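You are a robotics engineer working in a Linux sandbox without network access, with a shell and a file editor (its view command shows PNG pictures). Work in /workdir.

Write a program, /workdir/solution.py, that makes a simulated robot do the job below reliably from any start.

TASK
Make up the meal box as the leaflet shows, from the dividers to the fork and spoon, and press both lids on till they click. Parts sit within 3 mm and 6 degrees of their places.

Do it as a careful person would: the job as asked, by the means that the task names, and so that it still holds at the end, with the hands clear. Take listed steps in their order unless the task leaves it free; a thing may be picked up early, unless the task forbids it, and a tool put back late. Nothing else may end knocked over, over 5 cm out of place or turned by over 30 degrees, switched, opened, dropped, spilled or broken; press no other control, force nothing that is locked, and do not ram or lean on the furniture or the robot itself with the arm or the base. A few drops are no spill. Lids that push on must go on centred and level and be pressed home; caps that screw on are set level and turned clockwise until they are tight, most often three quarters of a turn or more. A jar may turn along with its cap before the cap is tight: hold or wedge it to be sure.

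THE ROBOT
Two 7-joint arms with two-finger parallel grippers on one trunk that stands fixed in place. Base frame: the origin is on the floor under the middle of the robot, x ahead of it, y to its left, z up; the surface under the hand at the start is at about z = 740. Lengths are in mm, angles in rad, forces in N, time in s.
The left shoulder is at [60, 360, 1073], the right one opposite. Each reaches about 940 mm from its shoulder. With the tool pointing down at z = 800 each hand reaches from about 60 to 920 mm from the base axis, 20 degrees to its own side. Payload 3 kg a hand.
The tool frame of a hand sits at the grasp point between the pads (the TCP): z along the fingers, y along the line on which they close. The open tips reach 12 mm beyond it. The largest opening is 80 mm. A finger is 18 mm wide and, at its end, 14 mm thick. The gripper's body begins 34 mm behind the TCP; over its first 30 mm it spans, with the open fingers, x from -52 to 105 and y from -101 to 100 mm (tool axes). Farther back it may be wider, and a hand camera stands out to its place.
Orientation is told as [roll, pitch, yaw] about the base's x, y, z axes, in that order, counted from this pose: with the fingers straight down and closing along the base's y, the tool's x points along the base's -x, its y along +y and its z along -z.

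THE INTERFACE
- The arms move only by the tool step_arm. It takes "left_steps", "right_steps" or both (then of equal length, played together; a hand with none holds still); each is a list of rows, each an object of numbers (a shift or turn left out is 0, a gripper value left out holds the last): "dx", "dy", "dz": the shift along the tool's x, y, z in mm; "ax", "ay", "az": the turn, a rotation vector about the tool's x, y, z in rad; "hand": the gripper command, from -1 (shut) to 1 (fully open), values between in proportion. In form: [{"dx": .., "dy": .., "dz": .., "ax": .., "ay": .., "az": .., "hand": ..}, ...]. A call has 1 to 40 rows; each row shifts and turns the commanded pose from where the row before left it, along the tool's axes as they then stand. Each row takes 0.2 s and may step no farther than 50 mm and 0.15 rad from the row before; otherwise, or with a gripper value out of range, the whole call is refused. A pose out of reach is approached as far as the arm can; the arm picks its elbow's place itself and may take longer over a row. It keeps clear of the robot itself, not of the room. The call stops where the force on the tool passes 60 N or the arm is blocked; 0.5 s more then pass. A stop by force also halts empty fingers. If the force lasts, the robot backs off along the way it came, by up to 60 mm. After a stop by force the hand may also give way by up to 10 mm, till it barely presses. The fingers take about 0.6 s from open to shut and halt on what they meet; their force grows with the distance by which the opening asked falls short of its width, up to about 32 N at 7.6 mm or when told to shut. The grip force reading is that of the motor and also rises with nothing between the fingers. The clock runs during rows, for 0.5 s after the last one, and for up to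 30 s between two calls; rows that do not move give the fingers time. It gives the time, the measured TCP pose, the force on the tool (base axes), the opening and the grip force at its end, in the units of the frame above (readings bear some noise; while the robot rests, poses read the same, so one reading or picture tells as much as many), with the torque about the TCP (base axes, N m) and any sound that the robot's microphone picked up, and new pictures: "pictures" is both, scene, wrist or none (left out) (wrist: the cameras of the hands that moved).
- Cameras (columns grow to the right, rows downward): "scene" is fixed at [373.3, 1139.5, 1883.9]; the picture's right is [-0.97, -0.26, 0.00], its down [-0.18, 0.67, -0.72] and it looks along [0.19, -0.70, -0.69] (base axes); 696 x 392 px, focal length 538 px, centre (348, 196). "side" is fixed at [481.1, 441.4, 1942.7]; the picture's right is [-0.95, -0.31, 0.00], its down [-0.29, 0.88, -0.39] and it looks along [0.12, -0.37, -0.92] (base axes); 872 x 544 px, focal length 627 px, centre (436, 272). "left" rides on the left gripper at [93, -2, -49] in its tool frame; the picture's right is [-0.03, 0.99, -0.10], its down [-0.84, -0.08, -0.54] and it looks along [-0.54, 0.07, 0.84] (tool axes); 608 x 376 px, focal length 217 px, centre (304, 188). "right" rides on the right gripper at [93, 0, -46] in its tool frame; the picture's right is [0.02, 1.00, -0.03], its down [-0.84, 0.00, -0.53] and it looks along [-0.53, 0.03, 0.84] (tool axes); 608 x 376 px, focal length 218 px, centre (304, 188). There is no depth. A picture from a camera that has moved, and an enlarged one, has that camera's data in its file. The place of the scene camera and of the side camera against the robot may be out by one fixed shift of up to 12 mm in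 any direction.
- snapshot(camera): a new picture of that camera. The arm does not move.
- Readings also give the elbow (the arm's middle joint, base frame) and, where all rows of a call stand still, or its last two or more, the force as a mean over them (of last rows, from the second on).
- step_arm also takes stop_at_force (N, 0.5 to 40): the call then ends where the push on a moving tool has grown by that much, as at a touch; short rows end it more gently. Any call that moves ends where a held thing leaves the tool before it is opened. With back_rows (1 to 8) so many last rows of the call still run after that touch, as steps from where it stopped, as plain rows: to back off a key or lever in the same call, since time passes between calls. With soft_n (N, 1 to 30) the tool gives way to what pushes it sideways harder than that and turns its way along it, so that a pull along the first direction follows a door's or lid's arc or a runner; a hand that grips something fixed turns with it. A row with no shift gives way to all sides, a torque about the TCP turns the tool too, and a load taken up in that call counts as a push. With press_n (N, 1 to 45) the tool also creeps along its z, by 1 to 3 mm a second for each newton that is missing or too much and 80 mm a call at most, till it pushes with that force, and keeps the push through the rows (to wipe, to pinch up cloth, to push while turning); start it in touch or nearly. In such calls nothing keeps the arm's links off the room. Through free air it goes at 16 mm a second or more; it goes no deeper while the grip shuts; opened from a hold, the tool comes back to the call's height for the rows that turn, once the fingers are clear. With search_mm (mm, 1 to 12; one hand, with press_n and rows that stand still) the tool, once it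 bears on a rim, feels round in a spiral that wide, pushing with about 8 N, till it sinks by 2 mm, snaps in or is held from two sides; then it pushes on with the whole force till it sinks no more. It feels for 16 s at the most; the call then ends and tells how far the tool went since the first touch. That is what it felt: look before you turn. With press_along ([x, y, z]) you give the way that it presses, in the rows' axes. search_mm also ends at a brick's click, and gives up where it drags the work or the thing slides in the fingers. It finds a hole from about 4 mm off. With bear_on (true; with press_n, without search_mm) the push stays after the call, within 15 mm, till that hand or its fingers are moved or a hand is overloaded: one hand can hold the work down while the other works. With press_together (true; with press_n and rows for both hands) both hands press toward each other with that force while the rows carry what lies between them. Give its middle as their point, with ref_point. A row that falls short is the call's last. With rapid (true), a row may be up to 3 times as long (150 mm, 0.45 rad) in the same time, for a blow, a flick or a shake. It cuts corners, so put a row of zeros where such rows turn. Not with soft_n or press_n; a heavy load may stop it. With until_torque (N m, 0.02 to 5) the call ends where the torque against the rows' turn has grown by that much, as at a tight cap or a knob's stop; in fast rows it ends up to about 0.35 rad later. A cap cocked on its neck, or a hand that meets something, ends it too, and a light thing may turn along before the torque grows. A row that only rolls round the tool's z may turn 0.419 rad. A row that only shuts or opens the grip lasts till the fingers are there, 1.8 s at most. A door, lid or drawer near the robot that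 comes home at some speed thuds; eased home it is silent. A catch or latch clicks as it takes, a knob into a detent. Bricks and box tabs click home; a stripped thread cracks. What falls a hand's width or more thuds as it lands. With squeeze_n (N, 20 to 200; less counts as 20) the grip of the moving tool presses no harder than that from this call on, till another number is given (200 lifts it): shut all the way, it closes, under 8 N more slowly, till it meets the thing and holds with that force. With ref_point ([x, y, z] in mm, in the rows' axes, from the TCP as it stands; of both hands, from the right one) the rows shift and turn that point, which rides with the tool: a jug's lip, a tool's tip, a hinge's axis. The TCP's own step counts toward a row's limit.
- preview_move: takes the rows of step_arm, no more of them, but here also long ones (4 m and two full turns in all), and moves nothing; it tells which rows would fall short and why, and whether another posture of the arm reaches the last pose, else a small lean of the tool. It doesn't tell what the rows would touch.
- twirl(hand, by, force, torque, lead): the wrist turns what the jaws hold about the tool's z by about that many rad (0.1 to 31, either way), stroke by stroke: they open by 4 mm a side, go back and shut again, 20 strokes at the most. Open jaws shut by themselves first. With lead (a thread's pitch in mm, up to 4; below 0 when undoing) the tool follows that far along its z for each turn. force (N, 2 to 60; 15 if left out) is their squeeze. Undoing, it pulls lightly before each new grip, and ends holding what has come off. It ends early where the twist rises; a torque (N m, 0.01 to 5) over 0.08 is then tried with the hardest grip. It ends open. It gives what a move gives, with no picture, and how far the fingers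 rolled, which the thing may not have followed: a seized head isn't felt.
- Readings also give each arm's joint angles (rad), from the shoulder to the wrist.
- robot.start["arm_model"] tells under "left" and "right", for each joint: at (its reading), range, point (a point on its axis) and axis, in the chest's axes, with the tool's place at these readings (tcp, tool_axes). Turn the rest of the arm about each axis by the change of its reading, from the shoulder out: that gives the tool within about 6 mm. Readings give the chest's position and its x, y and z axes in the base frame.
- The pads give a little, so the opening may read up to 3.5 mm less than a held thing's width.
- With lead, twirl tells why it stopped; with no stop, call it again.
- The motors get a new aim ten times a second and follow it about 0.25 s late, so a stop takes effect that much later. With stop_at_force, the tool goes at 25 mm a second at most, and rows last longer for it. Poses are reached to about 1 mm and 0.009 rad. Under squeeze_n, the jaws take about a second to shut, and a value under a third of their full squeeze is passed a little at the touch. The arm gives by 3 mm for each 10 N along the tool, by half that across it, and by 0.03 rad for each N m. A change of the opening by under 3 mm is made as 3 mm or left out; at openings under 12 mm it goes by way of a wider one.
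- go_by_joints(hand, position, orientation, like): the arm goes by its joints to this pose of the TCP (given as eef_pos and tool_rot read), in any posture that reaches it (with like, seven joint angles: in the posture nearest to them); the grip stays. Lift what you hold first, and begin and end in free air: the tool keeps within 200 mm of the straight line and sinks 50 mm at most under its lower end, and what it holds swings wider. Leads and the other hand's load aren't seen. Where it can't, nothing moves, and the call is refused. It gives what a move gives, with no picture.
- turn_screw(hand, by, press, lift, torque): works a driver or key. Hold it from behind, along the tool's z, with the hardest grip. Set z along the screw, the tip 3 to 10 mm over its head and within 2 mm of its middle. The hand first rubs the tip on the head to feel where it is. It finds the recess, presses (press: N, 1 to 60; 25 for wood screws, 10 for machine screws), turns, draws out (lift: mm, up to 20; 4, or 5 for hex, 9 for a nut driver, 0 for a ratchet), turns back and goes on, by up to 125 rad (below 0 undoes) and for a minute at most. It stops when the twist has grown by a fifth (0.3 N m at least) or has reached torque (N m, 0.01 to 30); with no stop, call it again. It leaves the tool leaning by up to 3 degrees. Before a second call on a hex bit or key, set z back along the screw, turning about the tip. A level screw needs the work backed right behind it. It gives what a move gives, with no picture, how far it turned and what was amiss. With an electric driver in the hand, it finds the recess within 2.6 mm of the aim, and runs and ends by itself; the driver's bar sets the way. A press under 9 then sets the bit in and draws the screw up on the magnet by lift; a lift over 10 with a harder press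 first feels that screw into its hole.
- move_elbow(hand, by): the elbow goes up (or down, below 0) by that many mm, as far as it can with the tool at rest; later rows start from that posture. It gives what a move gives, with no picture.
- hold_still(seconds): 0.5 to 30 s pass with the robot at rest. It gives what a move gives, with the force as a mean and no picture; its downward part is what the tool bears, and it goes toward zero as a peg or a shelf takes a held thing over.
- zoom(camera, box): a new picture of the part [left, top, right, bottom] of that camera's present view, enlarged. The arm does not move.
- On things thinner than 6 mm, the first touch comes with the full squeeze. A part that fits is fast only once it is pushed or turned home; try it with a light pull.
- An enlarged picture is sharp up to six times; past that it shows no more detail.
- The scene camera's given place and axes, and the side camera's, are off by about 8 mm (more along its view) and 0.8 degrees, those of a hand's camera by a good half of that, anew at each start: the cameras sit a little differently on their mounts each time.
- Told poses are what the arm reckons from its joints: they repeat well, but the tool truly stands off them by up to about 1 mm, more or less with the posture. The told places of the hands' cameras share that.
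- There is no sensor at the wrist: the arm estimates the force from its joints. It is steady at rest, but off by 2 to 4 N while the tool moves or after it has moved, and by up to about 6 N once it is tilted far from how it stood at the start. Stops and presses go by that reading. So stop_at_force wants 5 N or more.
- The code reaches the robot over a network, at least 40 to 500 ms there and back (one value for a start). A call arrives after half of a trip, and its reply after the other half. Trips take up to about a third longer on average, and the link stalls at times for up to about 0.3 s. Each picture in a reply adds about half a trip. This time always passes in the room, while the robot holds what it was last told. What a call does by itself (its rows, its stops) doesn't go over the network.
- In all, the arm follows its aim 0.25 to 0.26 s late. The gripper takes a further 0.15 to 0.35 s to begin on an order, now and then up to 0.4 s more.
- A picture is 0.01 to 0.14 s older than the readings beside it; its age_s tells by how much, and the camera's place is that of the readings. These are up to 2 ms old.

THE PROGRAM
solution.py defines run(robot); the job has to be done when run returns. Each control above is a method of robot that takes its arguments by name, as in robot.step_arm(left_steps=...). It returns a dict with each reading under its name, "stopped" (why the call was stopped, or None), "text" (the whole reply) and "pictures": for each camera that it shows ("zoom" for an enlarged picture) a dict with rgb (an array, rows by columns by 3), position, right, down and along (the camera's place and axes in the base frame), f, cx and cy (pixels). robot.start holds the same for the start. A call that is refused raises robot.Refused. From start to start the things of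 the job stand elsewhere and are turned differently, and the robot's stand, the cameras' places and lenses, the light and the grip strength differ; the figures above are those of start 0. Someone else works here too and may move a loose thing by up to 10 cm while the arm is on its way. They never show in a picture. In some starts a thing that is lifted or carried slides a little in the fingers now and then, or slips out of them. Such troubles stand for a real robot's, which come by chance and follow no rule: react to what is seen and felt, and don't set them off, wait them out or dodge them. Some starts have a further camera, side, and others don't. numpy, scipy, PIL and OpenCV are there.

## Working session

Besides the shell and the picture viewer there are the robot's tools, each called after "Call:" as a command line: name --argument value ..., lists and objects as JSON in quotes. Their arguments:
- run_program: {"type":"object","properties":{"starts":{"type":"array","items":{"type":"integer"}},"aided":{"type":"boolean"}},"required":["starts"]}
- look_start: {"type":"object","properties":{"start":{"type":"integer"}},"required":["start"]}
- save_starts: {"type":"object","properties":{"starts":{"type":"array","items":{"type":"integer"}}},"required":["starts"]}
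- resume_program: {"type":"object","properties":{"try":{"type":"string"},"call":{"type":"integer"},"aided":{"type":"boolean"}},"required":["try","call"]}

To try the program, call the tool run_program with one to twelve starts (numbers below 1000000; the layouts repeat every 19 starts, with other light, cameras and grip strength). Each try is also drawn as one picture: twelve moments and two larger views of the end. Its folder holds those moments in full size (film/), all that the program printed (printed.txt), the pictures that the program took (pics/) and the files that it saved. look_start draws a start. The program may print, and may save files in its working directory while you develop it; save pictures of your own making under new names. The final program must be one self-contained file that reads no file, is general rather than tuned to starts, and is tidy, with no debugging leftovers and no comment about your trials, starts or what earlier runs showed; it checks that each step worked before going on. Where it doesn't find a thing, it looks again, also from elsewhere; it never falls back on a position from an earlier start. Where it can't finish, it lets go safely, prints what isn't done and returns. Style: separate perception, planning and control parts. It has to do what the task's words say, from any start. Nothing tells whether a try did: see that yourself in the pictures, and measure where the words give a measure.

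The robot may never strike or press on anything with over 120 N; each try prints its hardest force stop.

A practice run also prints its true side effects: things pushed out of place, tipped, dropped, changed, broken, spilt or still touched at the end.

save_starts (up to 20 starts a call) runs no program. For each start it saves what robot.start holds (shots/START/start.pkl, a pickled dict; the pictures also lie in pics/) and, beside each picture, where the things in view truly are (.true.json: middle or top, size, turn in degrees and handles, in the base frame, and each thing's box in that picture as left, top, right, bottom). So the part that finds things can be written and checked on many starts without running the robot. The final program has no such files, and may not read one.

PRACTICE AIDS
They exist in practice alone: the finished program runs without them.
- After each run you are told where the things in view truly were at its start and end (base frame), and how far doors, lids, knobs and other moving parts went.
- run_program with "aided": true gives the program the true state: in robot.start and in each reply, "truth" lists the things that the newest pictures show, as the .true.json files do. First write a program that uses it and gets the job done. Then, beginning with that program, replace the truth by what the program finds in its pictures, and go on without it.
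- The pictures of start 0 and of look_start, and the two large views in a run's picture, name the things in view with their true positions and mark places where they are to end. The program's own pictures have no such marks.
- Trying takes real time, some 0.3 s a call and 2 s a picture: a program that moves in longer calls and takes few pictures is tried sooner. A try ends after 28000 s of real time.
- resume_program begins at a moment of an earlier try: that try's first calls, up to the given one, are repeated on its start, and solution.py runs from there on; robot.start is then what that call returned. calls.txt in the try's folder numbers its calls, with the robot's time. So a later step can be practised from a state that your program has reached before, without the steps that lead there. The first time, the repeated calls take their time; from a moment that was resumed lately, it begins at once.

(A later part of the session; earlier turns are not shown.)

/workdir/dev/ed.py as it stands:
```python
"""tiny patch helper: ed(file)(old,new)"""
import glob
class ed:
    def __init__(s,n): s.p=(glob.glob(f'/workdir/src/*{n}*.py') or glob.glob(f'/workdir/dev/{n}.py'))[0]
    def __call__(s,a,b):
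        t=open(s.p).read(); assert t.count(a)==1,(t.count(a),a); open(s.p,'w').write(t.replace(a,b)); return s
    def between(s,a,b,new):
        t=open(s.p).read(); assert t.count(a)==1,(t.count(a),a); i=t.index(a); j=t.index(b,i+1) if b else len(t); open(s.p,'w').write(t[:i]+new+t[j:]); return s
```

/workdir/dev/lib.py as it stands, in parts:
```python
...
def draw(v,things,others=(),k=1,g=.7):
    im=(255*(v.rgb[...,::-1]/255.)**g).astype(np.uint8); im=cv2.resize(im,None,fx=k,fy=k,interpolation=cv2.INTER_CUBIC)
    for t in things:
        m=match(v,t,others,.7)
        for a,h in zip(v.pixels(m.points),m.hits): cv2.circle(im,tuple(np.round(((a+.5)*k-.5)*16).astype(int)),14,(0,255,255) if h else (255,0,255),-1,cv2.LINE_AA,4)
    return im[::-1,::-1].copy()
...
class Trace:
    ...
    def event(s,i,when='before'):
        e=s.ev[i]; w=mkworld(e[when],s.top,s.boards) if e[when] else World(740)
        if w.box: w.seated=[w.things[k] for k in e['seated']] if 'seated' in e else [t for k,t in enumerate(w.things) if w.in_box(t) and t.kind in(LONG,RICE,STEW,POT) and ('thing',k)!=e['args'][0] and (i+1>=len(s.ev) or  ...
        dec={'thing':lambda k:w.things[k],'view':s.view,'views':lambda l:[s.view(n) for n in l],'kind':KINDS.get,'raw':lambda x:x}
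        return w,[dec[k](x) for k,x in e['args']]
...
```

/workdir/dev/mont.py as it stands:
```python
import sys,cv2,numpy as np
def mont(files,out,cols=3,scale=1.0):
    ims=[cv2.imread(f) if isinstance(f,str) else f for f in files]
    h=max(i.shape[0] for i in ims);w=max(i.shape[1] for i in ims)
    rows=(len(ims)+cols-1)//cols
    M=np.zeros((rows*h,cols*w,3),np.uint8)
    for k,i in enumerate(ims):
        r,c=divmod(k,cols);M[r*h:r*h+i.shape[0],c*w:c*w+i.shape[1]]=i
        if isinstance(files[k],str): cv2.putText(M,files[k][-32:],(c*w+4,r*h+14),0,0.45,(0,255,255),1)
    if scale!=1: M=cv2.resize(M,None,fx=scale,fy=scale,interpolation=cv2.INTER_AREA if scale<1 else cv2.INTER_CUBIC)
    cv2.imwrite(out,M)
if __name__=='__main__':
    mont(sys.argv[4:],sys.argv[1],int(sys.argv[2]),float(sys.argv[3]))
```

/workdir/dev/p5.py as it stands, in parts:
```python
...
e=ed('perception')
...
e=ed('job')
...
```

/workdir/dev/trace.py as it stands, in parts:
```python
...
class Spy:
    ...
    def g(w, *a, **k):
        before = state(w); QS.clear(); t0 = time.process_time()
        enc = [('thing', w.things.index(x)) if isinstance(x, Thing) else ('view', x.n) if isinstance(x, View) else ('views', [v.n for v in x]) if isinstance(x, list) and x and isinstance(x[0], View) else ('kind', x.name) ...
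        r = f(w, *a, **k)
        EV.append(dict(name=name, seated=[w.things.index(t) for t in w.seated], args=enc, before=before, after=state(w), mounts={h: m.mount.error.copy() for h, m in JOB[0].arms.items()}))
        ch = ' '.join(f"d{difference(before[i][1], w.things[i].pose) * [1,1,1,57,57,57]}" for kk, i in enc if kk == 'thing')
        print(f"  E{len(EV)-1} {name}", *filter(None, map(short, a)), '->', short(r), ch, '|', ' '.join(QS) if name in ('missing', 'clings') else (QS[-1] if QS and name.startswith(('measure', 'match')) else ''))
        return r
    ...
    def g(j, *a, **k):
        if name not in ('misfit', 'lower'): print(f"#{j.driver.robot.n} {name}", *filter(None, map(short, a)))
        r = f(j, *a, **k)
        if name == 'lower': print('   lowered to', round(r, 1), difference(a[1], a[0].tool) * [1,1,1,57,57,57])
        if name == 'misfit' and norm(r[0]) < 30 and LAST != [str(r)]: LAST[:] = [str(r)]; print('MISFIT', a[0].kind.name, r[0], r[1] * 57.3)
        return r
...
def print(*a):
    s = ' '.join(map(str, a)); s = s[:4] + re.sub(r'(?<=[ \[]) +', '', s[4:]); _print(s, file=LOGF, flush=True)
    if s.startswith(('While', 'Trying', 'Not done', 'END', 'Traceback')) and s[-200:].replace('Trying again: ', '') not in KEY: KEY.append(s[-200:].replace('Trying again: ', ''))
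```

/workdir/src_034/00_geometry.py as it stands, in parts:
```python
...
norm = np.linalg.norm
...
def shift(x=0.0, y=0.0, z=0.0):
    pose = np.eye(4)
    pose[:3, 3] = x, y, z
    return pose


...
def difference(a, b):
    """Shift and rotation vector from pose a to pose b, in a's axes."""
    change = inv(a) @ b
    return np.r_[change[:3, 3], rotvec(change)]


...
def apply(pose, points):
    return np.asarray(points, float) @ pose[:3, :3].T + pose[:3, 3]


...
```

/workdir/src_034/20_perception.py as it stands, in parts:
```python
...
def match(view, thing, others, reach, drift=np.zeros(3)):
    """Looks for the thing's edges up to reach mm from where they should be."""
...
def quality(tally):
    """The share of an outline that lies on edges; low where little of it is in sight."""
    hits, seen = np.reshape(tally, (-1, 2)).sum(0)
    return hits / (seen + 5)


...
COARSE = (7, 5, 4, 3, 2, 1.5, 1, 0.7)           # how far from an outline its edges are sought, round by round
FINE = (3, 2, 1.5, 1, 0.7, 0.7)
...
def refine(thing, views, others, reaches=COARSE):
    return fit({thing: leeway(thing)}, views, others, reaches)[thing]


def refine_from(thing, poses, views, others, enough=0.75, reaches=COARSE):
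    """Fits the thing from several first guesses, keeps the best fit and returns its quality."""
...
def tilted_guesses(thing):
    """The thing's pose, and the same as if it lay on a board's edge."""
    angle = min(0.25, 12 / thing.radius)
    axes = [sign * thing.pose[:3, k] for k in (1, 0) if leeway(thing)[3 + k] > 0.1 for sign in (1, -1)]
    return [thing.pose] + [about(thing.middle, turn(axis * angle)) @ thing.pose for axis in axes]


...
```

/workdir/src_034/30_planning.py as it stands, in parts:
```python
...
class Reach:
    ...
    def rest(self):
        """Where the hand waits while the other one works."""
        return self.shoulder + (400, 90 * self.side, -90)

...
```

```bash
cd /workdir/dev && cat lib.py && cat redo.py && ls && grep -n "quality(" ../src/*.py | cut -c1-170
```

```text
"""loads src/*.py into this namespace, plus helpers for the old datasets"""
import glob,sys,pickle,time,json,os
os.environ['OMP_NUM_THREADS']='1'
for _f in sorted(glob.glob('/workdir/src/*.py')): exec(compile(open(_f).read(),_f,'exec'))
sys.path.insert(0,'/workdir/dev')
from mont import mont
np.set_printoptions(precision=2,suppress=True,linewidth=170)
cv2.setNumThreads(1)
NAMES={'meal box':BOX,'long divider':LONG,'short divider':SHORT,'short divider2':SHORT,'rice tub':RICE,'stew tub':STEW,'sauce pot':POT,'sauce pot lid':CAP,'takeaway fork':FORK,'takeaway spoon':SPOON,'meal box lid':LID,'meal box leaflet':LEAFLET}
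DIRS=sorted(glob.glob('/workdir/runs/00[56]_*'),key=lambda s:int(s.split('start')[1]))
def campose(c):
    T=shift(*c['position']); U,_,V=np.linalg.svd(np.stack([c['right'],c['down'],c['along']],1)); T[:3,:3]=U@V; return T
def tpose(t): return shift(*t['centre'])@turn(Z*np.radians(t['yaw']))@shift(z=-t['size'][2]/2)
def old(d,cal=True):
    L=pickle.load(open(d+'/log.pkl','rb')); mounts={}; x=pickle.load(open('/workdir/dev/ba1.pkl','rb')); key='../runs/'+d.split('/')[-1]
    for h in('left','right'):
        Ms=[inv(l['tcp'])@campose(l['pic']) for l in L if l['hand']==h]
        mounts[h]=Mount(Ms[0]@nudge(np.median([difference(Ms[0],M) for M in Ms],0)))
        if cal: mounts[h].error=x[key,h].copy()
    vs=[]
    for l in L:
        c=l['pic']; tools={k:v[0] for k,v in l['tcps'].items()}; tools[l['hand']]=campose(c)@inv(mounts[l['hand']].told)
        v=View(c['rgb'],c['f'],np.array([c['cx'],c['cy']])-.5,l['hand'],mounts[l['hand']],tools,{k:v[1] for k,v in l['tcps'].items()}); v.tag=l['tag']; v.truth=l['truth']; vs.append(v)
    return vs,mounts,truths(vs[:8]),x[key,'s'][0]
def truths(vs):
    th={}
    for v in vs:
        for t in v.truth:
            k=t['name']
            if k=='short divider' and k in th and norm(np.subtract(th[k]['centre'],t['centre']))>10: k+='2'
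            th[k]=t
    return th
def draw(v,things,others=(),k=1,g=.7):
    im=(255*(v.rgb[...,::-1]/255.)**g).astype(np.uint8); im=cv2.resize(im,None,fx=k,fy=k,interpolation=cv2.INTER_CUBIC)
    for t in things:
        m=match(v,t,others,.7)
        for a,h in zip(v.pixels(m.points),m.hits): cv2.circle(im,tuple(np.round(((a+.5)*k-.5)*16).astype(int)),14,(0,255,255) if h else (255,0,255),-1,cv2.LINE_AA,4)
    return im[::-1,::-1].copy()
KINDS={k.name:k for k in NAMES.values()}
def mkworld(things,bare,boards):
    w=World(740); w.things=[Thing(KINDS[t[0]],*t[1:]) for t in things]; w.box=w.things[0]; w.table=w.box.pose[2,3]; w.scale=w.box.scale; w.top=bare; w.boards=boards; w.blocks=boards*0; return w
def oldworlds():
    r={**pickle.load(open('/workdir/dev/id0.pkl','rb')),**pickle.load(open('/workdir/dev/id1.pkl','rb'))}
    return {int(d.split('start')[1]):mkworld(r[d][0],*r[d][2:]) for d in DIRS if d in r}
def topview(w,extra=(),label=''):
    im=np.zeros(w.top.shape+(3,),np.uint8); im[w.top>0]=170; im[w.boards>0]=(60,110,150)
    for t,c in [(t,(0,0,255)) for t in w.things if not t.holder]+[(t,(255,0,0)) for t in extra]:
        for p in t.kind.body.pieces: cv2.polylines(im,[cv2.convexHull(np.c_[w.cells(apply(t.frame(),p))[::-1]].astype(np.int32))],True,c)
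    im=im[::-1,::-1].copy(); cv2.putText(im,str(label),(5,20),0,.7,(0,255,255),2); return im
class Trace:
    def __init__(s,d):
        if not d.startswith('/'): d='/workdir/runs/'+d
        s.d=d; s.__dict__.update(pickle.load(open(d+'/trace.pkl','rb'))); s.mounts={h:Mount(m) for h,m in s.told.items()}
        s.files=dict(zip(sorted(s.views),sorted([f for f in glob.glob(d+'/pics/*.png') if '/000_' not in f],key=lambda f:int(os.path.basename(f).split('_')[0]))[-len(s.views):]))
        for h,m in s.ev[-1]['mounts'].items(): s.mounts[h].error=m
    def view(s,n):
        f,c,h,tools,gaps,truth=s.views[n]; v=View(cv2.imread(s.files[n])[...,::-1].copy(),f,c,h,s.mounts[h],tools,gaps); v.n=n; v.truth=truth; return v
    def event(s,i,when='before'):
        e=s.ev[i]; w=mkworld(e[when],s.top,s.boards) if e[when] else World(740)
        if w.box: w.seated=[w.things[k] for k in e['seated']] if 'seated' in e else [t for k,t in enumerate(w.things) if w.in_box(t) and t.kind in(LONG,RICE,STEW,POT) and ('thing',k)!=e['args'][0] and (i+1>=len(s.ev) or s.ev[i+1]['args'][0]!=('thing',k))]
        dec={'thing':lambda k:w.things[k],'view':s.view,'views':lambda l:[s.view(n) for n in l],'kind':KINDS.get,'raw':lambda x:x}
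        return w,[dec[k](x) for k,x in e['args']]
    def pics(s,i,when='after'):
        w,a=s.event(i,when); vs=[v for x in a for v in (x if isinstance(x,list) else [x]) if isinstance(v,View)]
        ts=[t for t in a if isinstance(t,Thing)] or w.things
        return [draw(v,ts,w.things) for v in vs]
"""redo.py RUN:EVENT... or RUNGLOB:name[:kind] - repeats perception events with the present code"""
from lib import *
import lib
ims=[]; Q=[]; _f=lib.fit
def f2(l,v,*a,**k):
    r=_f(l,v,*a,**k); Q.append(' '.join(t.kind.name[:5]+':'+','.join(f"{100*h/max(n,1):.0f}/{n:.0f}" for h,n in x) for t,x in r.items())); return r
lib.fit=f2
def recal(t):
    if os.path.exists(t.d+'/recal.pkl'):
        r=pickle.load(open(t.d+'/recal.pkl','rb')); r=r if isinstance(r,dict) else r[0]
        for h in t.mounts: t.mounts[h].error=r[h]
for a in sys.argv[1:]:
  d,*es=a.split(':')
  for dd in sorted(glob.glob('/workdir/runs/'+d.replace('_','_start'))):
    t=Trace(dd); recal(t); ids=map(int,es) if es[0].isdigit() else [i for i,e in enumerate(t.ev) if e['name']==es[0] and (len(es)<2 or es[1] in (e['before'][e['args'][0][1]][0] if e['args'][0][0]=='thing' else e['args'][0][1]))]
    for i in ids:
        w,x=t.event(i); e=t.ev[i]; r=getattr(w,e['name'])(*x); w2,x2=t.event(i,'after')
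        print(dd[-9:],i,e['name'],(r[:3,3]-x2[1].pose[:3,3]).round(1) if isinstance(r,np.ndarray) else r if not isinstance(r,(list,Thing)) else '',*[f"{p.kind.name} vs run {(np.r_[p.middle-q.middle,difference(q.pose,p.pose)[3:]*57]).round(1).tolist()}" for p,q in zip(x,x2) if isinstance(p,Thing)],Q[-1])
        if es[0].isdigit(): ims+=[draw(v,[p for p in x if isinstance(p,Thing)],w.things) for y in x for v in (y if isinstance(y,list) else [y]) if isinstance(v,View)]
if ims: mont(ims,'/workdir/view/a.png',4 if len(ims)>6 else 2 if len(ims)<5 else 3,0.75)
alignreg.py
ba.py
ba1.pkl
ba1.py
ba1.txt
ba2.py
base.py
bias.py
build.py
col.py
collect.py
cols.pkl
cols.py
cols2.py
ctl0.py
diag.py
ed.py
edges_fork.pkl
edges_spoon.pkl
id0.pkl
id1.pkl
idreg.py
idreg0.pkl
idreg1.pkl
idreg_show.py
kicks.py
leaf.py
leaf2.py
lib.py
loadreg.py
lowers.py
missq.py
mont.py
odd.py
orth.py
p1.py
p2.py
p3.py
p4.py
p5.py
p6.py
p7.py
p8.py
rails.py
raw.py
redo.py
rel.py
rests.py
resume.py
retries.py
rolls.py
shape.py
shapefit.py
show.py
showlog.py
slides.py
spoons.py
state.py
summ.py
t100.py
t101.py
t102.py
t97.py
t98.py
t99.py
t_cal.py
t_id.py
t_p.py
t_plan.py
t_q.py
t_slot.py
t_spot.py
t_truth.py
t_x.py
t_y.py
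t_z.py
tops.py
trace.py
../src/20_perception.py:349:def quality(tally):
../src/20_perception.py:382:        merit = quality(refine(thing, views, others, reaches))
../src/20_perception.py:397:        return quality([(each.hits.sum(), len(each.hits)) for each in found])
../src/20_perception.py:426:        trials.append((quality((hits.sum(), len(hits))), mount.error))
../src/20_perception.py:507:            if quality(tally[box]) > best:
../src/20_perception.py:508:                best, self.box, self.things = quality(tally[box]), box, [box]
../src/20_perception.py:617:            if quality(list(tally.values())) > best:
../src/20_perception.py:618:                best, best_pose = quality(list(tally.values())), box.pose
../src/20_perception.py:710:                if tally[0, 1] > 20 and quality(tally) < (0.34 if thing is target else 0.2):
```

```bash
cd /workdir/dev && cat loadreg.py; cat > t103.py <<'E'
from lib import *
import lib
t=Trace('035_start103'); w,(th,vs)=t.event(34)
before=th.pose
m=refine_from(th,[before],vs,w.things,.85,FINE); print('fine',m,difference(before,th.pose), refine(th,vs,w.things,FINE[-1:]).tolist())
p0=th.pose
others=[o for o in w.things if o is not th]
for x in range(-32,33,4):
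    f=[match(v,replace(th,pose=p0@shift(x)),others,1.0) for v in vs]
    print(x,[(int(e.hits.sum()),len(e.hits)) for e in f], round(quality([(e.hits.sum(),len(e.hits)) for e in f]),3), sum(2*e.hits.sum()-len(e.hits) for e in f))
th.pose=p0
mont([draw(v,[th],w.things) for v in vs],'/workdir/view/a.png',2,1)
E
python3 t103.py
```

```text
"""measure_load (present code) against the match_up that followed in the run"""
from lib import *
import lib
rows=[]
for g in sys.argv[1:]:
  for dd in sorted(glob.glob('/workdir/runs/'+g.replace('_','_start'))):
    t=Trace(dd); seen=collections.Counter()
    for i,e in enumerate(t.ev[:-1]):
        if e['name']=='measure_load' and t.ev[i+1]['name']=='match_up':
            k=e['args'][0][1]; seen[k]+=1
            if seen[k]>1: continue
            w,x=t.event(i); t0=time.time(); r=w.measure_load(*x); dt=time.time()-t0
            fin=t.ev[i+1]['after'][k][1]; old=e['after'][k][1]
            m=lambda p: apply(p,x[0].scale*(x[0].kind.body.low+x[0].kind.body.high)/2)
            a,b=norm(m(x[0].pose)-m(fin)),norm(m(old)-m(fin)); rows.append((a,b,dt))
            if max(a,b)>1.5: print(dd[-11:],i,x[0].kind.name,'now %.1f run %.1f'%(a,b),flush=True)
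print(np.mean(rows,0),len(rows))
fine 0.942652329749104 [ 0.98 -0.15  1.9  -0.01  0.01 -0.  ] [[15.0, 19.0], [34.0, 44.0], [100.0, 105.0], [100.0, 105.0]]
-32 [(0, 4), (0, 8), (101, 101), (101, 101)] 0.922 190
-28 [(0, 4), (0, 8), (101, 101), (101, 101)] 0.922 190
-24 [(0, 3), (0, 8), (102, 102), (102, 102)] 0.927 193
-20 [(1, 5), (1, 13), (101, 101), (101, 101)] 0.907 188
-16 [(1, 12), (3, 25), (101, 101), (101, 101)] 0.844 173
-12 [(4, 14), (8, 30), (102, 103), (102, 103)] 0.847 182
-8 [(5, 15), (14, 36), (103, 103), (103, 103)] 0.859 193
-4 [(8, 17), (18, 40), (102, 102), (102, 102)] 0.865 199
0 [(16, 19), (35, 43), (100, 105), (100, 105)] 0.906 230
4 [(10, 21), (22, 48), (87, 93), (87, 93)] 0.792 157
8 [(10, 23), (22, 53), (79, 85), (79, 85)] 0.757 134
12 [(10, 25), (22, 58), (70, 76), (70, 76)] 0.717 109
16 [(10, 27), (21, 62), (64, 72), (65, 72)] 0.672 87
20 [(10, 28), (21, 61), (55, 63), (55, 63)] 0.641 67
24 [(11, 27), (22, 60), (49, 60), (49, 60)] 0.618 55
28 [(10, 25), (22, 59), (43, 54), (42, 54)] 0.594 42
32 [(10, 26), (22, 59), (37, 49), (37, 49)] 0.564 29
```

View /workdir/view/a.png

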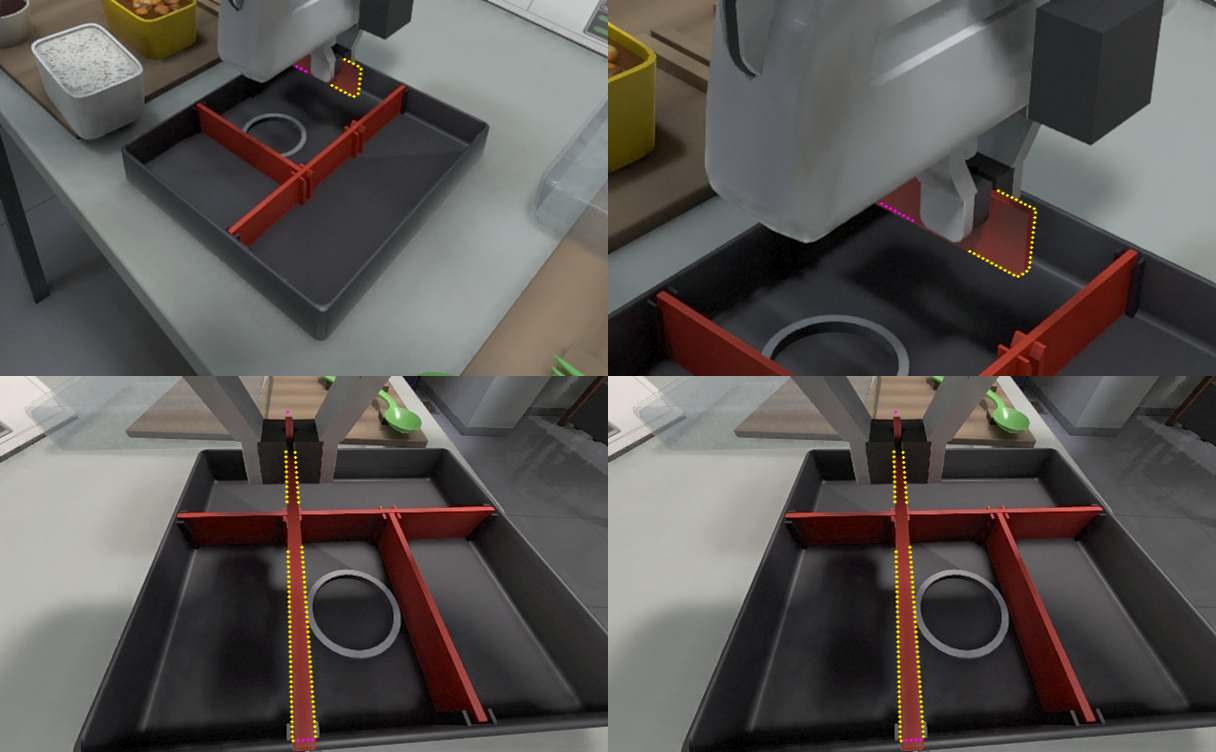

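```bash
cd /workdir/dev && grep -n "refine_from\|refine_lengthwise" ../src/*.py | cut -c1-175; sed -n '/    def identify/,/    def map_ground/p' ../src/20_perception.py
```

```text
../src/20_perception.py:377:def refine_from(thing, poses, views, others, enough=0.75, reaches=COARSE):
../src/20_perception.py:391:def refine_lengthwise(thing, views, others):
../src/20_perception.py:401:    return refine_from(thing, [thing.pose, best], views, others, enough=1, reaches=FINE[1:])
../src/20_perception.py:528:                merit = score + refine_from(thing, tilted_guesses(thing), views, known)
../src/20_perception.py:658:        merit = refine_from(thing, guesses, views, self.things, enough=0.8)
../src/20_perception.py:661:            merit = refine_from(thing, [thing.pose, over], views, self.things, enough=1)
../src/20_perception.py:663:            merit = refine_lengthwise(thing, views, self.things)
../src/20_perception.py:675:        fits = [(refine_from(thing, poses, views, self.things, 0.85, reaches), thing.pose)
../src/20_perception.py:679:            merit = refine_lengthwise(thing, views, self.things)
../src/20_perception.py:699:        merit = refine_from(trial, guesses, [view], others, enough=1, reaches=FINE[1:])
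    def identify(self, kind, views, window=WINDOW, apart_from=(), highest=20, least=SURE):
        """The thing of this kind that fits the views best, not counting those known; None if none fits."""
        known = [thing for thing in self.things if thing not in apart_from]
        masked = [thing for thing in known if thing is not self.box or kind.pattern.colour in ("dark", "sauce")]
        best, best_merit = None, least
        for score, thing in spot(kind, self.scale, views, window, (self.table - 1, self.table + highest), masked):
            if score + 1 > best_merit + 0.1:
                merit = score + refine_from(thing, tilted_guesses(thing), views, known)
                if merit > best_merit:
                    best, best_merit = thing, merit
        return best

    def map_ground(self, views):
```

```bash
cd /workdir/dev && cat > e1.py <<'E'
from ed import ed
e=ed('perception')
e('''    return hits / (seen + 5)

''','''    return hits / (seen + 5)


def support(tally, chance=0.3):
    """How many more of an outline's points lie on edges than by chance; a pose gains nothing by hiding the rest."""
    hits, seen = np.reshape(tally, (-1, 2)).sum(0)
    return hits - chance * seen

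''')
e.between('def refine_from(','def pad_contrasts','''def refine_from(thing, poses, views, others, enough=0.75, reaches=COARSE):
    """Fits the thing from several first guesses, the likelier ones first; keeps the best fit and returns its tally."""
    best, best_pose = None, None
    for pose in poses:
        thing.pose = pose
        tally = refine(thing, views, others, reaches)
        if best is None or support(tally, 0.32) > support(best):
            best, best_pose = tally, thing.pose
        if quality(best) > enough:
            break
    thing.pose = best_pose
    return best


def refine_lengthwise(thing, views, others):
    """Fits an oblong thing anew from the place along its length that suits the views best; returns the tally."""
    others = [other for other in others if other is not thing]

    def merit(pose):
        found = [match(view, replace(thing, pose=pose), others, 1.0) for view in views]
        return support([(each.hits.sum(), len(each.hits)) for each in found])

    length = min(70, thing.kind.body.high[0])
    best = max((thing.pose @ shift(x) for x in np.arange(-length, length, 1.0)), key=merit)
    return refine_from(thing, [thing.pose, best], views, others, enough=1, reaches=FINE[1:])


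''')
e("merit = score + refine_from(thing, tilted_guesses(thing), views, known)","merit = score + quality(refine_from(thing, tilted_guesses(thing), views, known))")
e("        merit = refine_from(thing, guesses, views, self.things, enough=0.8)","        tally = refine_from(thing, guesses, views, self.things, enough=0.8)")
e("            merit = refine_from(thing, [thing.pose, over], views, self.things, enough=1)","            tally = refine_from(thing, [thing.pose, over], views, self.things, enough=1)")
e('''            merit = refine_lengthwise(thing, views, self.things)
        tally = refine(thing, views, self.things, FINE[-2:])
        if not views or merit < 0.4 or min(map(quality, tally)) < 0.25:''','''            tally = refine_lengthwise(thing, views, self.things)
        if not views or quality(tally) < 0.4 or min(map(quality, refine(thing, views, self.things, FINE[-2:]))) < 0.25:''')
e('''        merit, thing.pose = max(fits, key=lambda each: each[0])
        if thing.kind.folds:
            merit = refine_lengthwise(thing, views, self.things)
        if merit < 0.3:''','''        tally, thing.pose = max(fits, key=lambda each: support(each[0]))
        if thing.kind.folds:
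            tally = refine_lengthwise(thing, views, self.things)
        if quality(tally) < 0.3:''')
e("merit = refine_from(trial, guesses, [view], others, enough=1, reaches=FINE[1:])","merit = quality(refine_from(trial, guesses, [view], others, enough=1, reaches=FINE[1:]))")
E
python3 e1.py; awk 'length>120' ../src/*.py; python3 redo.py 035_103:34
cat > reg.py <<'E'
"""reg.py PART NPARTS GLOBS - repeats measure/measure_load/clings with present code; lists differences from the run"""
from lib import *
import lib
k,n=map(int,sys.argv[1:3]); N=0
dirs=sorted(d for g in sys.argv[3:] for d in glob.glob('/workdir/runs/'+g.replace('_','_start')) if os.path.exists(d+'/trace.pkl'))
for dd in dirs[k::n]:
    t=Trace(dd); cnt=collections.Counter()
    for i,e in enumerate(t.ev):
        if e['name'] not in('measure','measure_load','clings'): continue
        j=e['args'][0][1]
        if j==0 and e['name']=='measure': continue
        cnt[e['name'],j]+=1
        if cnt[e['name'],j]>4: continue
        w,x=t.event(i); r=getattr(w,e['name'])(*x); N+=1
        if e['name']=='clings':
            if r: print(dd[-12:],i,'clings',x[0].kind.name,flush=True)
            continue
        old=e['after'][j][1]; c=x[0].scale*(x[0].kind.body.low+x[0].kind.body.high)/2
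        a=norm(apply(old,c)-apply(x[0].pose,c)); d=difference(old,x[0].pose); b=57*norm(d[3:] if x[0].kind.folds else d[3:5])
        if a>.7 or b>2 or not r: print(dd[-12:],i,e['name'],x[0].kind.name,r,'%.1f mm %.1f deg'%(a,b),(d*[1,1,1,57,57,57]).round(1),flush=True)
print('done',N)
E
(timeout 3000 python3 reg.py 0 2 '035_*' '033_*' > reg0.txt 2>&1 &) ; timeout 570 python3 reg.py 1 2 '035_*' '033_*' > reg1.txt 2>&1; cat reg0.txt reg1.txt
```

```text
_start103 34 measure_load True short divider vs run [-26.6, -0.0, 0.2, 0.0, -1.2, -0.0] short:100/19,100/45,95/105,95/105
033_start116 81 measure spoon False 0.0 mm 0.0 deg [-0. -0.  0. -0.  0. -0.]
/033_start87 29 measure short divider True 8.0 mm 88.8 deg [ 0.1  6.4  5.9 88.8  0.  -0. ]
/033_start87 47 measure short divider False 0.0 mm 0.0 deg [-0.  0.  0. -0. -0. -0.]
/033_start87 61 measure rice tub False 0.0 mm 0.0 deg [-0.  0.  0. -0.  0. -0.]
/033_start91 29 clings short divider
/033_start91 30 clings short divider
/033_start91 33 measure short divider True 3.3 mm 0.1 deg [-3.3  0.   0.   0.   0.  -0. ]
/033_start82 31 measure short divider True 1.4 mm 0.0 deg [ 1.4 -0.   0.  -0.  -0.  -0. ]
/033_start82 38 measure short divider True 2.1 mm 0.0 deg [ 2.1 -0.  -0.  -0.   0.   0. ]
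/033_start84 31 measure short divider True 6.0 mm 0.0 deg [-6. -0. -0.  0.  0.  0.]
/033_start84 38 measure short divider True 3.4 mm 0.0 deg [ 3.4  0.  -0.   0.  -0.  -0. ]
/033_start84 68 measure_load fork True 2.9 mm 0.1 deg [ 2.9 -0.  -0.1 -0.1 -0.  -0.1]
/033_start86 38 measure short divider True 2.6 mm 0.0 deg [-2.6 -0.  -0.  -0.  -0.   0. ]
/033_start90 91 measure_load box lid True 69.1 mm 1.1 deg [-68.9   1.3   0.6   0.   -0.4  -1. ]
035_start103 31 measure short divider True 1.6 mm 0.0 deg [-1.6  0.  -0.   0.   0.  -0. ]
035_start103 34 measure_load short divider True 26.6 mm 1.2 deg [26.9  0.   0.7  0.  -1.2 -0. ]
/035_start94 38 measure short divider True 3.5 mm 0.0 deg [-3.5 -0.  -0.  -0.   0.  -0. ]
/035_start99 38 measure short divider True 2.8 mm 0.0 deg [-2.8 -0.   0.  -0.   0.   0. ]
done 463
```

```bash
cd /workdir/dev && pkill -f reg.py; cat > e1.py <<'E'
from ed import ed
e=ed('perception')
e.between('def support(','# ---- What is known','''def beats(tally, rival, margin=0.02):
    """Whether a fit has more of its outline on edges than another, and not merely by having less of it in sight."""
    more_hits, more_seen = np.subtract(tally, rival).sum(0)
    return quality(tally) > quality(rival) + margin and more_hits >= more_seen / 2


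''')
e("support(tally, 0.32) > support(best)","beats(tally, best)")
e.between('    def merit(pose):','def pad_contrasts','''    def tally_at(x):
        found = [match(view, replace(thing, pose=thing.pose @ shift(x)), others, 1.0) for view in views]
        return [(each.hits.sum(), len(each.hits)) for each in found]

    length = int(min(70, thing.kind.body.high[0]))
    tallies = {x: tally_at(x) for x in range(-length, length + 1)}
    best = max((x for x in tallies if beats(tallies[x], tallies[0], 0)), key=lambda x: quality(tallies[x]), default=0)
    return refine_from(thing, [thing.pose, thing.pose @ shift(best)], views, others, enough=1, reaches=FINE[1:])


''')
e.between("        fits = [(refine_from(thing, poses, views, self.things, 0.85","        if thing.kind.folds:",'''        (tally, pose), (rival, slid) = [(refine_from(thing, poses, views, self.things, 0.85, reaches), thing.pose)
                                        for poses, reaches in (([before], FINE), (guesses, COARSE))]
        tally, thing.pose = (rival, slid) if beats(rival, tally, 0) else (tally, pose)
''')
E
python3 e1.py; awk 'length>120' ../src/*.py; python3 redo.py 035_103:34
(timeout 3000 python3 reg.py 0 2 '035_*' '033_*' '032_*' '031_*' > reg0.txt 2>&1 &) ; timeout 3000 python3 reg.py 1 2 '035_*' '033_*' '032_*' '031_*' > reg1.txt 2>&1; sleep 60; cat reg0.txt reg1.txt
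```

```text
_start103 34 measure_load True short divider vs run [-26.6, -0.0, 0.2, 0.0, -1.2, -0.0] short:100/19,100/45,96/105,95/105
Still running in the background as job /tmp/bash_jobs.1000/72a07daa83a6 (pid 12570).
```

```bash
cd /workdir && sed -n '/^def plan_watch/,/^def with_finger_room/p' src/30_planning.py; cat src/40_control.py
```

```text
def plan_watch(world, reach, mount, worker, tool, target):
    """A pose from which the idle hand's camera sees, from the side, what the working hand holds; or None."""
    arm_line = np.linspace(tool[:3, 3] - WRIST * tool[:3, 2], worker.shoulder, 12)[:, :2]
    busy = apply(tool, hand_skin(80)[::25])
    best, best_cost = None, np.inf
    for heading, (distance, toll) in itertools.product(ROUND_ABOUT, ((340, 0), (400, 0.2), (470, 1.5), (540, 2.5))):
        sight = apply(turn(Z * heading), X)
        pose = aimed_pose(mount, target, distance, heading, 0.6)
        own = apply(pose, hand_skin(80)[::25])
        own_line = np.linspace(pose[:3, 3] - WRIST * pose[:3, 2], reach.shoulder, 12)[:, :2]
        apart = min(cdist(own[:, :2], busy[:, :2]).min() - 60,
                    cdist(np.vstack([own[:, :2], own_line]), arm_line).min() - 190)
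        cost = toll + 3 * abs(abs(sight @ tool[:3, 0]) - 0.65)
        if cost < best_cost and apart > 0 and reach.slack(pose) > 5 and norm(own_line[0] - own_line[-1]) > 280:
            if clearance(world, own, limit=30) > 25:
                best, best_cost = pose, cost
    return best


def aimed_pose(mount, target, distance, heading, steepness):
    """The tool pose that has the camera look at a target from this distance and direction."""
    sight = apply(turn(Z * heading) @ turn(Y * steepness), X)
    pose = tool_pose(0, 0, 0, heading, pitch=steepness - 1.1)
    return shift(*(target - distance * sight - (pose @ mount.pose)[:3, 3])) @ pose


def plan_round(world, reach, mount, target, sights, lowest):
    """Tool poses that look at a target from several distances and headings, each as steeply as the arm can."""
    poses = []
    for distance, heading in sights:
        for share, steepness in itertools.product((1, 0.7, 0.4, 0.1), (1.25, 1.1, 0.95, 0.8)):
            pose = aimed_pose(mount, target, distance, bearing(target - reach.shoulder) + share * heading, steepness)
            if (reach.slack(pose) > 0 and pose[2, 3] > world.table + lowest
                    and clearance(world, apply(pose, hand_skin(80)), limit=30) > 25):
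                poses.append(pose)
                break
    return poses


def plan_calibration(world, reach, mount):
    return plan_round(world, reach, mount, world.box.middle, ((250, -reach.side), (320, 0), (250, reach.side)), 120)


def plan_overlook(world, reach, mount, point):
    target = np.r_[point[:2], world.table + 20]
    return plan_round(world, reach, mount, target, ((260, -1.8 * reach.side), (260, 0), (260, 1.4 * reach.side)), 120)


def with_finger_room(world, thing, width, goal):


# ======================================================================================
# Control: moving the arms, gripping, feeling and taking pictures
# ======================================================================================

class Mishap(Exception):
    """A step went wrong in a way that another attempt may mend."""


class Arm:
    def __init__(self, name, start):
        self.name = name
        chest = np.array(start["chest position"]) + start["arm_model"][name]["point"][0] @ np.array(start["chest axes"])
        self.reach = Reach(chest, 1 if name == "left" else -1)
        self.read(start)
        self.aim, self.easy_joints = self.tool, self.joints
        self.mount = Mount(inv(self.tool) @ camera_pose(start["pictures"][name]))
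        self.load = self.held_gap = None
        self.stuck = False              # whether its joints have kept it from following a route

    def read(self, reply):
        turned = turn(Rotation.from_euler("xyz", reply[f"{self.name}_tool_rot"]).as_rotvec())
        self.tool = shift(*reply[f"{self.name}_eef_pos"]) @ turned @ TOOL_DOWN
        self.gap = reply[f"{self.name}_finger_gap"]
        self.joints = list(reply[f"{self.name}_joint angles"])
        self.force = np.array(reply[f"{self.name}_wrist_force"])

    def hold(self, thing, grip, pose):
        """Notes that a thing is held in a grip, for which the tool was meant to be at this pose."""
        thing.pose = shift(*difference(self.tool, pose)[:3] * (1, 0, 1)) @ inv(grip.settled)
        thing.holder, self.load, self.held_gap = self.name, thing, min(self.gap, grip.width)

    def unload(self):
        """Notes that the load is no longer held, and returns it."""
        thing, self.load = self.load, None
        thing.pose, thing.holder = self.tool @ thing.pose, None
        return thing

    @property
    def lag(self):
        """How far the tool is from its aim; a turn counts by what it does 100 mm out."""
        error = difference(self.aim, self.tool)
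        return max(norm(error[:3]), 100 * norm(error[3:]))

    @property
    def wound(self):
        """Whether it should change to an easy posture, and may: no load that could spill is swung about."""
        return (self.stuck or abs(self.joints[2]) > 1.0) and (not self.load or self.load.kind in DIVIDERS + CUTLERY)

    @property
    def rest(self):
        return tool_pose(*self.reach.rest)


def camera_pose(picture):
    axes = np.stack([picture["right"], picture["down"], picture["along"]], axis=1)
    return shift(*picture["position"]) @ turn(Rotation.from_matrix(axes).as_rotvec())


class Driver:
    """Turns tool poses into calls of the robot and keeps track of both arms."""
    ROWS = 40
    COLUMNS = "dx", "dy", "dz", "ax", "ay", "az"
    GIVE = 0.3          # mm for each newton along the tool
    HARDEST_PUSH = 45.0

    def __init__(self, robot):
        self.robot = robot
        self.arms = {name: Arm(name, robot.start) for name in ("left", "right")}
        self.clicks = 0

    def call(self, name, **arguments):
        """Calls one of the robot's controls and listens for a lid's click."""
        try:
            reply = getattr(self.robot, name)(**arguments)
        except self.robot.Refused as refusal:
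            for arm in self.arms.values():
                arm.aim = arm.tool
            raise Mishap(f"the robot refused a call ({refusal})") from refusal
        self.clicks += any(word in str(reply.get("heard")) for word in ("snap", "click"))
        return reply

    def other(self, arm):
        return next(other for other in self.arms.values() if other is not arm)

    def play(self, paths, gap=None, still=0, **options):
        """Moves each arm through its poses, together. Returns why the robot stopped early, or None."""
        count = max(map(len, paths.values())) + still
        grip = {} if gap is None else {"hand": float(np.clip(gap / 40 - 1, -1, 1))}
        rows = {}
        for arm, path in paths.items():
            poses = [arm.aim] + list(path)
            poses += poses[-1:] * (count - len(path))
            rows[f"{arm.name}_steps"] = [dict(zip(self.COLUMNS, difference(a, b).tolist()), **grip)
                                         for a, b in zip(poses, poses[1:])]
            arm.aim = poses[-1]
        for first in range(0, count, self.ROWS):
            batch = {key: value[first:first + self.ROWS] for key, value in rows.items()}
            reply = self.call("step_arm", **batch, **options)
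            if reply["stopped"]:
                break
        for arm in self.arms.values():
            arm.read(reply)
            if arm in paths and reply["stopped"]:
                arm.aim = arm.tool
        for arm in self.arms.values():
            self.check_load(arm, arm in paths and "left the tool" in str(reply["stopped"]))
        return reply["stopped"]

    def move(self, routes, stride=45.0, gap=None, still=0, again=True):
        """Moves arms through free air along their routes; one that ends off its aim tries again from where it is."""
        paths = {}
        for arm, route in routes.items():
            stops = [arm.aim] + list(route)
            paths[arm] = [pose for a, b in zip(stops, stops[1:]) if not np.allclose(a, b)
                          for pose in arm.reach.line(a, b, stride)] or route
        stopped = self.play(paths, gap, still)
        if not stopped and any(arm.lag > 3 for arm in routes):
            stopped = self.play({arm: [] for arm in routes}, still=3)
        short = [arm for arm in routes if stopped or arm.lag > (3 if again else 5)]
        for arm in short:
            arm.aim = arm.tool
        if short and again and not stopped:
            self.move({arm: routes[arm][-1:] for arm in short}, stride, still=3, again=False)
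        elif short:
            short[0].stuck = not stopped
            raise Mishap(f"the {short[0].name} arm did not get through ({stopped or 'it fell short'})")

    def unwind(self, arm):
        """Takes an arm from free air to its rest by its joints, ending in an easy posture."""
        arm.stuck = False
        arm.read(self.call("go_by_joints", hand=arm.name, position=arm.rest[:3, 3].tolist(), orientation=[0, 0, 0],
                           like=arm.easy_joints))
        arm.aim = arm.rest
        if arm.lag > 2:
            arm.aim = arm.tool
        self.check_load(arm, False)

    def settle(self, arm, pose, stride=15.0):
        """Goes straight to a pose and, once at rest, takes out any error that remains."""
        self.move({arm: [pose]}, stride, still=3)
        if arm.lag > 1.1:
            self.play({arm: [pose @ nudge(0.7 * difference(arm.tool, pose))]}, still=2)
            arm.aim = pose

    def feel(self, arm, pose, stride=2.5, force=8.0):
        """Creeps from where the tool truly is to a pose unless it meets something; returns the way that is left."""
        start, change = arm.aim, difference(arm.tool, pose)
        way, origin = (pose - arm.tool)[:3, 3], arm.tool[:3, 3]
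        count = int(np.ceil(max(norm(way) / stride, norm(change[3:]) / 0.05, 1)))
        path = [start @ nudge(change * (k + 1) / count) for k in range(count)]
        stopped = self.play({arm: path}, still=1, stop_at_force=force)
        share = (arm.tool[:3, 3] - origin) @ way / max(way @ way, 1e-6)
        if stopped:
            arm.aim = start @ nudge(change * np.clip(share, 0, 1))
        return norm(way) * (1 - share)

    def press(self, arm, force, seconds=2.0):
        """Bears straight down with this force and lifts off; going deeper adds what the robot's own push lacks."""
        start, own = arm.aim, min(force, self.HARDEST_PUSH)
        self.play({arm: []}, still=int(seconds * 5), press_n=own, press_along=(-start[2, :3]).tolist())
        arm.aim = at_height(start, arm.tool[2, 3] - self.GIVE * max(arm.force[2], 0))
        if force > own:
            deeper = raised(arm.aim, -self.GIVE * np.clip(force - arm.force[2], 0, force))
            self.play({arm: arm.reach.line(arm.aim, deeper, 0.8)}, still=3)
        self.play({arm: arm.reach.line(arm.aim, raised(start, 15), 10)}, still=3)
        arm.aim = arm.tool

    def wipe(self, arm, change, depth):
        """From a touch, aims this much deeper, makes a level change of pose (base frame) and lifts off."""
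        goal = change @ arm.tool
        self.play({arm: [at_height(arm.aim, arm.tool[2, 3] - depth)]}, still=1)
        self.feel(arm, at_height(goal, arm.tool[2, 3]), 1.5, 15)
        self.play({arm: [raised(arm.aim, height) for height in (2, 5, 10, 20, 35)]}, still=3)
        arm.aim = arm.tool

    def set_gap(self, arm, gap, force=200):
        """Takes the fingers to a gap, squeezing what they meet with at most this force."""
        self.play({arm: []}, gap, still=4, squeeze_n=force)

    def narrow(self, arm, gap):
        """Leaves the fingers slack near a gap: they go by whole millimetres and squeeze if asked for less."""
        self.set_gap(arm, arm.gap - round(arm.gap - gap) + 0.25)

    @staticmethod
    def check_load(arm, felt_going):
        if arm.load and (felt_going or arm.gap < arm.held_gap - min(4.0, 0.6 * arm.held_gap)):
            thing = arm.unload()
            thing.lost = True
            raise Mishap(f"the {thing.kind.name} slipped out of the fingers")

    def view(self, arm, picture):
        tools = {name: other.tool for name, other in self.arms.items()}
        return View(picture["rgb"], picture["f"], np.array([picture["cx"], picture["cy"]]) - 0.5, arm.name, arm.mount,
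                    {**tools, arm.name: camera_pose(picture) @ inv(arm.mount.told)},
                    {name: other.gap for name, other in self.arms.items()})

    def look(self, arm, points=None, margin=15.0):
        """A picture from the arm's camera: all of it, or enlarged to these points and a margin round them."""
        whole = self.robot.start["pictures"][arm.name]
        size = np.array(whole["rgb"].shape[1::-1])
        local = np.zeros((0, 3)) if points is None else apply(inv(arm.tool @ arm.mount.pose), points)
        local = local[local[:, 2] > 10]
        if len(local):
            pixels = (whole["cx"], whole["cy"]) + whole["f"] * local[:, :2] / local[:, 2:]
            spare = whole["f"] * margin / local[:, 2:]
            low, high = np.clip((pixels - spare).min(0), 0, size), np.clip((pixels + spare).max(0), 0, size)
            half = size / 2 * max(((high - low) / size).max(), 1 / 6)
            if half[0] < 0.45 * size[0]:
                middle = np.clip((low + high) / 2, half, size - half)
                box = np.clip(np.r_[middle - half, middle + half], 0, np.tile(size, 2)).tolist()
                return self.view(arm, self.call("zoom", camera=arm.name, box=box)["pictures"]["zoom"])
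        return self.view(arm, self.call("snapshot", camera=arm.name)["pictures"][arm.name])
```

```bash
cd /workdir && sed -n '1,/^def grips/p' src/30_planning.py; grep -n "^def \|^class " src/30_planning.py | tr '\n' ' '
```

```text
# ======================================================================================
# Planning: reach, clearance, grips, routes and viewpoints
# ======================================================================================

@dataclass(eq=False)
class Reach:
    """What an arm can reach, from where its shoulder is; side is 1 for the left arm and -1 for the right."""
    shoulder: np.ndarray
    side: int

    @property
    def rest(self):
        """Where the hand waits while the other one works."""
        return self.shoulder + (400, 90 * self.side, -90)

    def slack(self, poses):
        """The least reserve (mm) of stretch, wrist roll and room by the resting hand at these tool poses."""
        local = np.einsum("...ji,...j->...i", poses[..., :3, :3], self.shoulder - poses[..., :3, 3]) + WRIST * Z
        x, y, z = np.moveaxis(local, -1, 0)
        stretch = 714 - np.hypot(np.hypot(x, y) - 88, z)
        roll = 100 * (2.7 - np.abs(wrap(np.arctan2(y, x) + self.side * np.pi / 4)))
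        from_other = poses[..., :3, 3] - 85 * poses[..., :3, 2] - self.rest * (1, -1, 1)
        room = norm(np.minimum(from_other, (np.inf, np.inf, 0)), axis=-1) - 245
        return np.minimum.reduce([stretch, roll, room])

    def split(self, pose):
        """A tool pose as place, yaw (unwrapped within the wrist's range) and lean in the yawed frame."""
        lean = swing(-Z, pose[:3, 2])
        middle = bearing(pose[:3, 3] - self.shoulder) - self.side * np.pi / 4
        yaw = middle + wrap(bearing((turn(-lean) @ pose @ TOOL_DOWN)[:3, 0]) - middle)
        return np.r_[pose[:3, 3], yaw, apply(turn(-Z * yaw), lean)]

    def line(self, start, goal, stride=45.0):
        """Tool poses in even steps from start (left out) to goal."""
        a, b = self.split(start), self.split(goal)
        count = int(np.ceil(max(norm((b - a)[:3]) / stride, norm((b - a)[3:]) / 0.13, 1)))
        return [tool_pose(*(a + (b - a) * t)[:6]) for t in np.arange(1, count + 1) / count]


def tool_pose(x, y, z, yaw=0.0, roll=0.0, pitch=0.0):
    return shift(x, y, z) @ turn(Z * yaw) @ turn((roll, pitch, 0)) @ TOOL_DOWN


@functools.lru_cache(maxsize=64)
def hand_skin(gap):
    return np.vstack([thing.skin for thing in hand_things(None, gap)])


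def fingertips(tool, gap):
    return apply(tool, grid([0], (-(gap + FINGER_Y) / 2, (gap + FINGER_Y) / 2), [TIP]))


def clearance(world, points, apart_from=(), limit=10.0, ground_weight=1.0):
    """How near the points (base frame) come to the table and to the things on it, up to a limit."""
    least = min(limit, ground_weight * (points[:, 2] - world.ground(points)).min())
    low = points[points[:, 2] < world.table + 95 + limit]
    for thing in world.things:
        if not thing.holder and thing not in apart_from:
            local = apply(inv(thing.frame()), points if thing.kind is LEAFLET else low)
            least = min(least, thing.scale * thing.kind.body.distance(local, limit))
    return least


# ---- Grips ---------------------------------------------------------------------------

@dataclass(eq=False)
class Grip:
    tool: np.ndarray            # the tool's pose in the thing's frame as the fingers close
    settled: np.ndarray         # the same once the thing has come to lie flat against the pads
    width: float
    cost: float
    gap: float = 0.0            # how far the fingers stay apart, if they are not to squeeze

    @property
    def roll(self):
        return tilt(inv(self.tool) @ self.settled)


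def from_above(poses):
    return poses[..., 2, 2] < -0.55


def pinches(scale, spots, yaws, pitches, rolls=(0.0,), flip=0.0):
    """Grips from above at spots (x, y, height of the fingertips, width, cost), for all these turns of the tool.

    A tool that leans along its closing line tips the thing as it shuts, so it is set to tip it about its foot.
    With flip, all this applies to the thing as it lies after that turn about its x.
    """
    found = []
    for (x, y, tips, width, cost), yaw, pitch, roll in itertools.product(spots, yaws, pitches, rolls):
        height = scale * tips + TIP * np.cos(pitch) + 7 * abs(np.sin(pitch)) + 14 * abs(np.sin(roll))
        foot = turn(-X * flip) @ shift(scale * x, scale * y, 4.5) @ turn(Z * yaw)
        tool = tool_pose(0, 0, height - 4.5, pitch=pitch)
        found.append(Grip(foot @ turn(X * roll) @ tool, foot @ tool, scale * width,
                          cost + 8 * abs(pitch) + 20 * abs(roll) + 100 * roll ** 2))
    return found


def rib_grips(scale):
    """Grips on a pair of the long divider's ribs: these let the tool lean across it while a board's slot holds it."""
    found = []
    for x, side, way, lean in itertools.product((RIB_X, -RIB_X), (1, -1), (1, -1), np.arange(2, 8) / 10):
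        y = side * (1.4 + (4.3 + 4.5 * np.cos(lean) + 8.2 * np.sin(lean)) / scale)
        found += pinches(scale, [(x, y, 10, 10, 4)], [way * np.pi / 2], [side * way * lean])
    return found


def cradles(scale, yaws):
    """Holds that spare the thin pot: the fingers stop just short of its narrow foot, and it wedges as they rise."""
    found = pinches(scale, [(0, 0, 1.5, 2 * POT_R, 0)], yaws, both_ways(0.12))
    return [replace(grip, gap=grip.width + 0.2 - 2 * POT_TAPER * (scale * POT_Z - grip.tool[2, 3] + PAD_TOP))
            for grip in found]


def both_ways(*values):
    return [0.0] + [sign * value for value in values for sign in (1, -1)]


@functools.lru_cache(maxsize=None)
def grips(kind, scale):
8:class Reach: 42:def tool_pose(x, y, z, yaw=0.0, roll=0.0, pitch=0.0): 47:def hand_skin(gap): 51:def fingertips(tool, gap): 55:def clearance(world, points, apart_from=(), limit=10.0, ground_weight=1.0): 69:class Grip: 81:def from_above(poses): 85:def pinches(scale, spots, yaws, pitches, rolls=(0.0,), flip=0.0): 101:def rib_grips(scale): 110:def cradles(scale, yaws): 117:def both_ways(*values): 122:def grips(kind, scale): 165:def release_gap(width): 170:def backed_off(pose, distance): 174:def likenesses(kind): 180:def strain(slack): 185:def crowding(room): 189:def work_slack(reach, poses): 195:class Pick: 203:def snagging(world, pose, opening): 209:def picks(world, reaches, thing, spread=8.0): 246:def placing(world, reach, thing, hold, width, goal): 258:def hands_apart(change, gap, opening): 265:def plan_meeting(world, giver, taker, change): 276:def plan_hand_over(world, giver, taker, thing, hold, width, goal): 294:def plan_transfer(world, reaches, thing, goal): 318:def plan_drag(world, reaches, thing, limit): 345:def plan_station(world, reaches, seats): 391:def plan_route(world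, reach, start, goal, gap, load=None): 417:def sight_share(world, eye, thing): 429:def plan_viewpoints(world, reach, mount, thing, yaw): 460:def plan_watch(world, reach, mount, worker, tool, target): 479:def aimed_pose(mount, target, distance, heading, steepness): 486:def plan_round(world, reach, mount, target, sights, lowest): 499:def plan_calibration(world, reach, mount): 503:def plan_overlook(world, reach, mount, point): 508:def with_finger_room(world, thing, width, goal): 525:def bearing_spots(thing): 537:def plan_poke(world, reach, thing, spots, yaws, now, change=np.eye(4)): 
```

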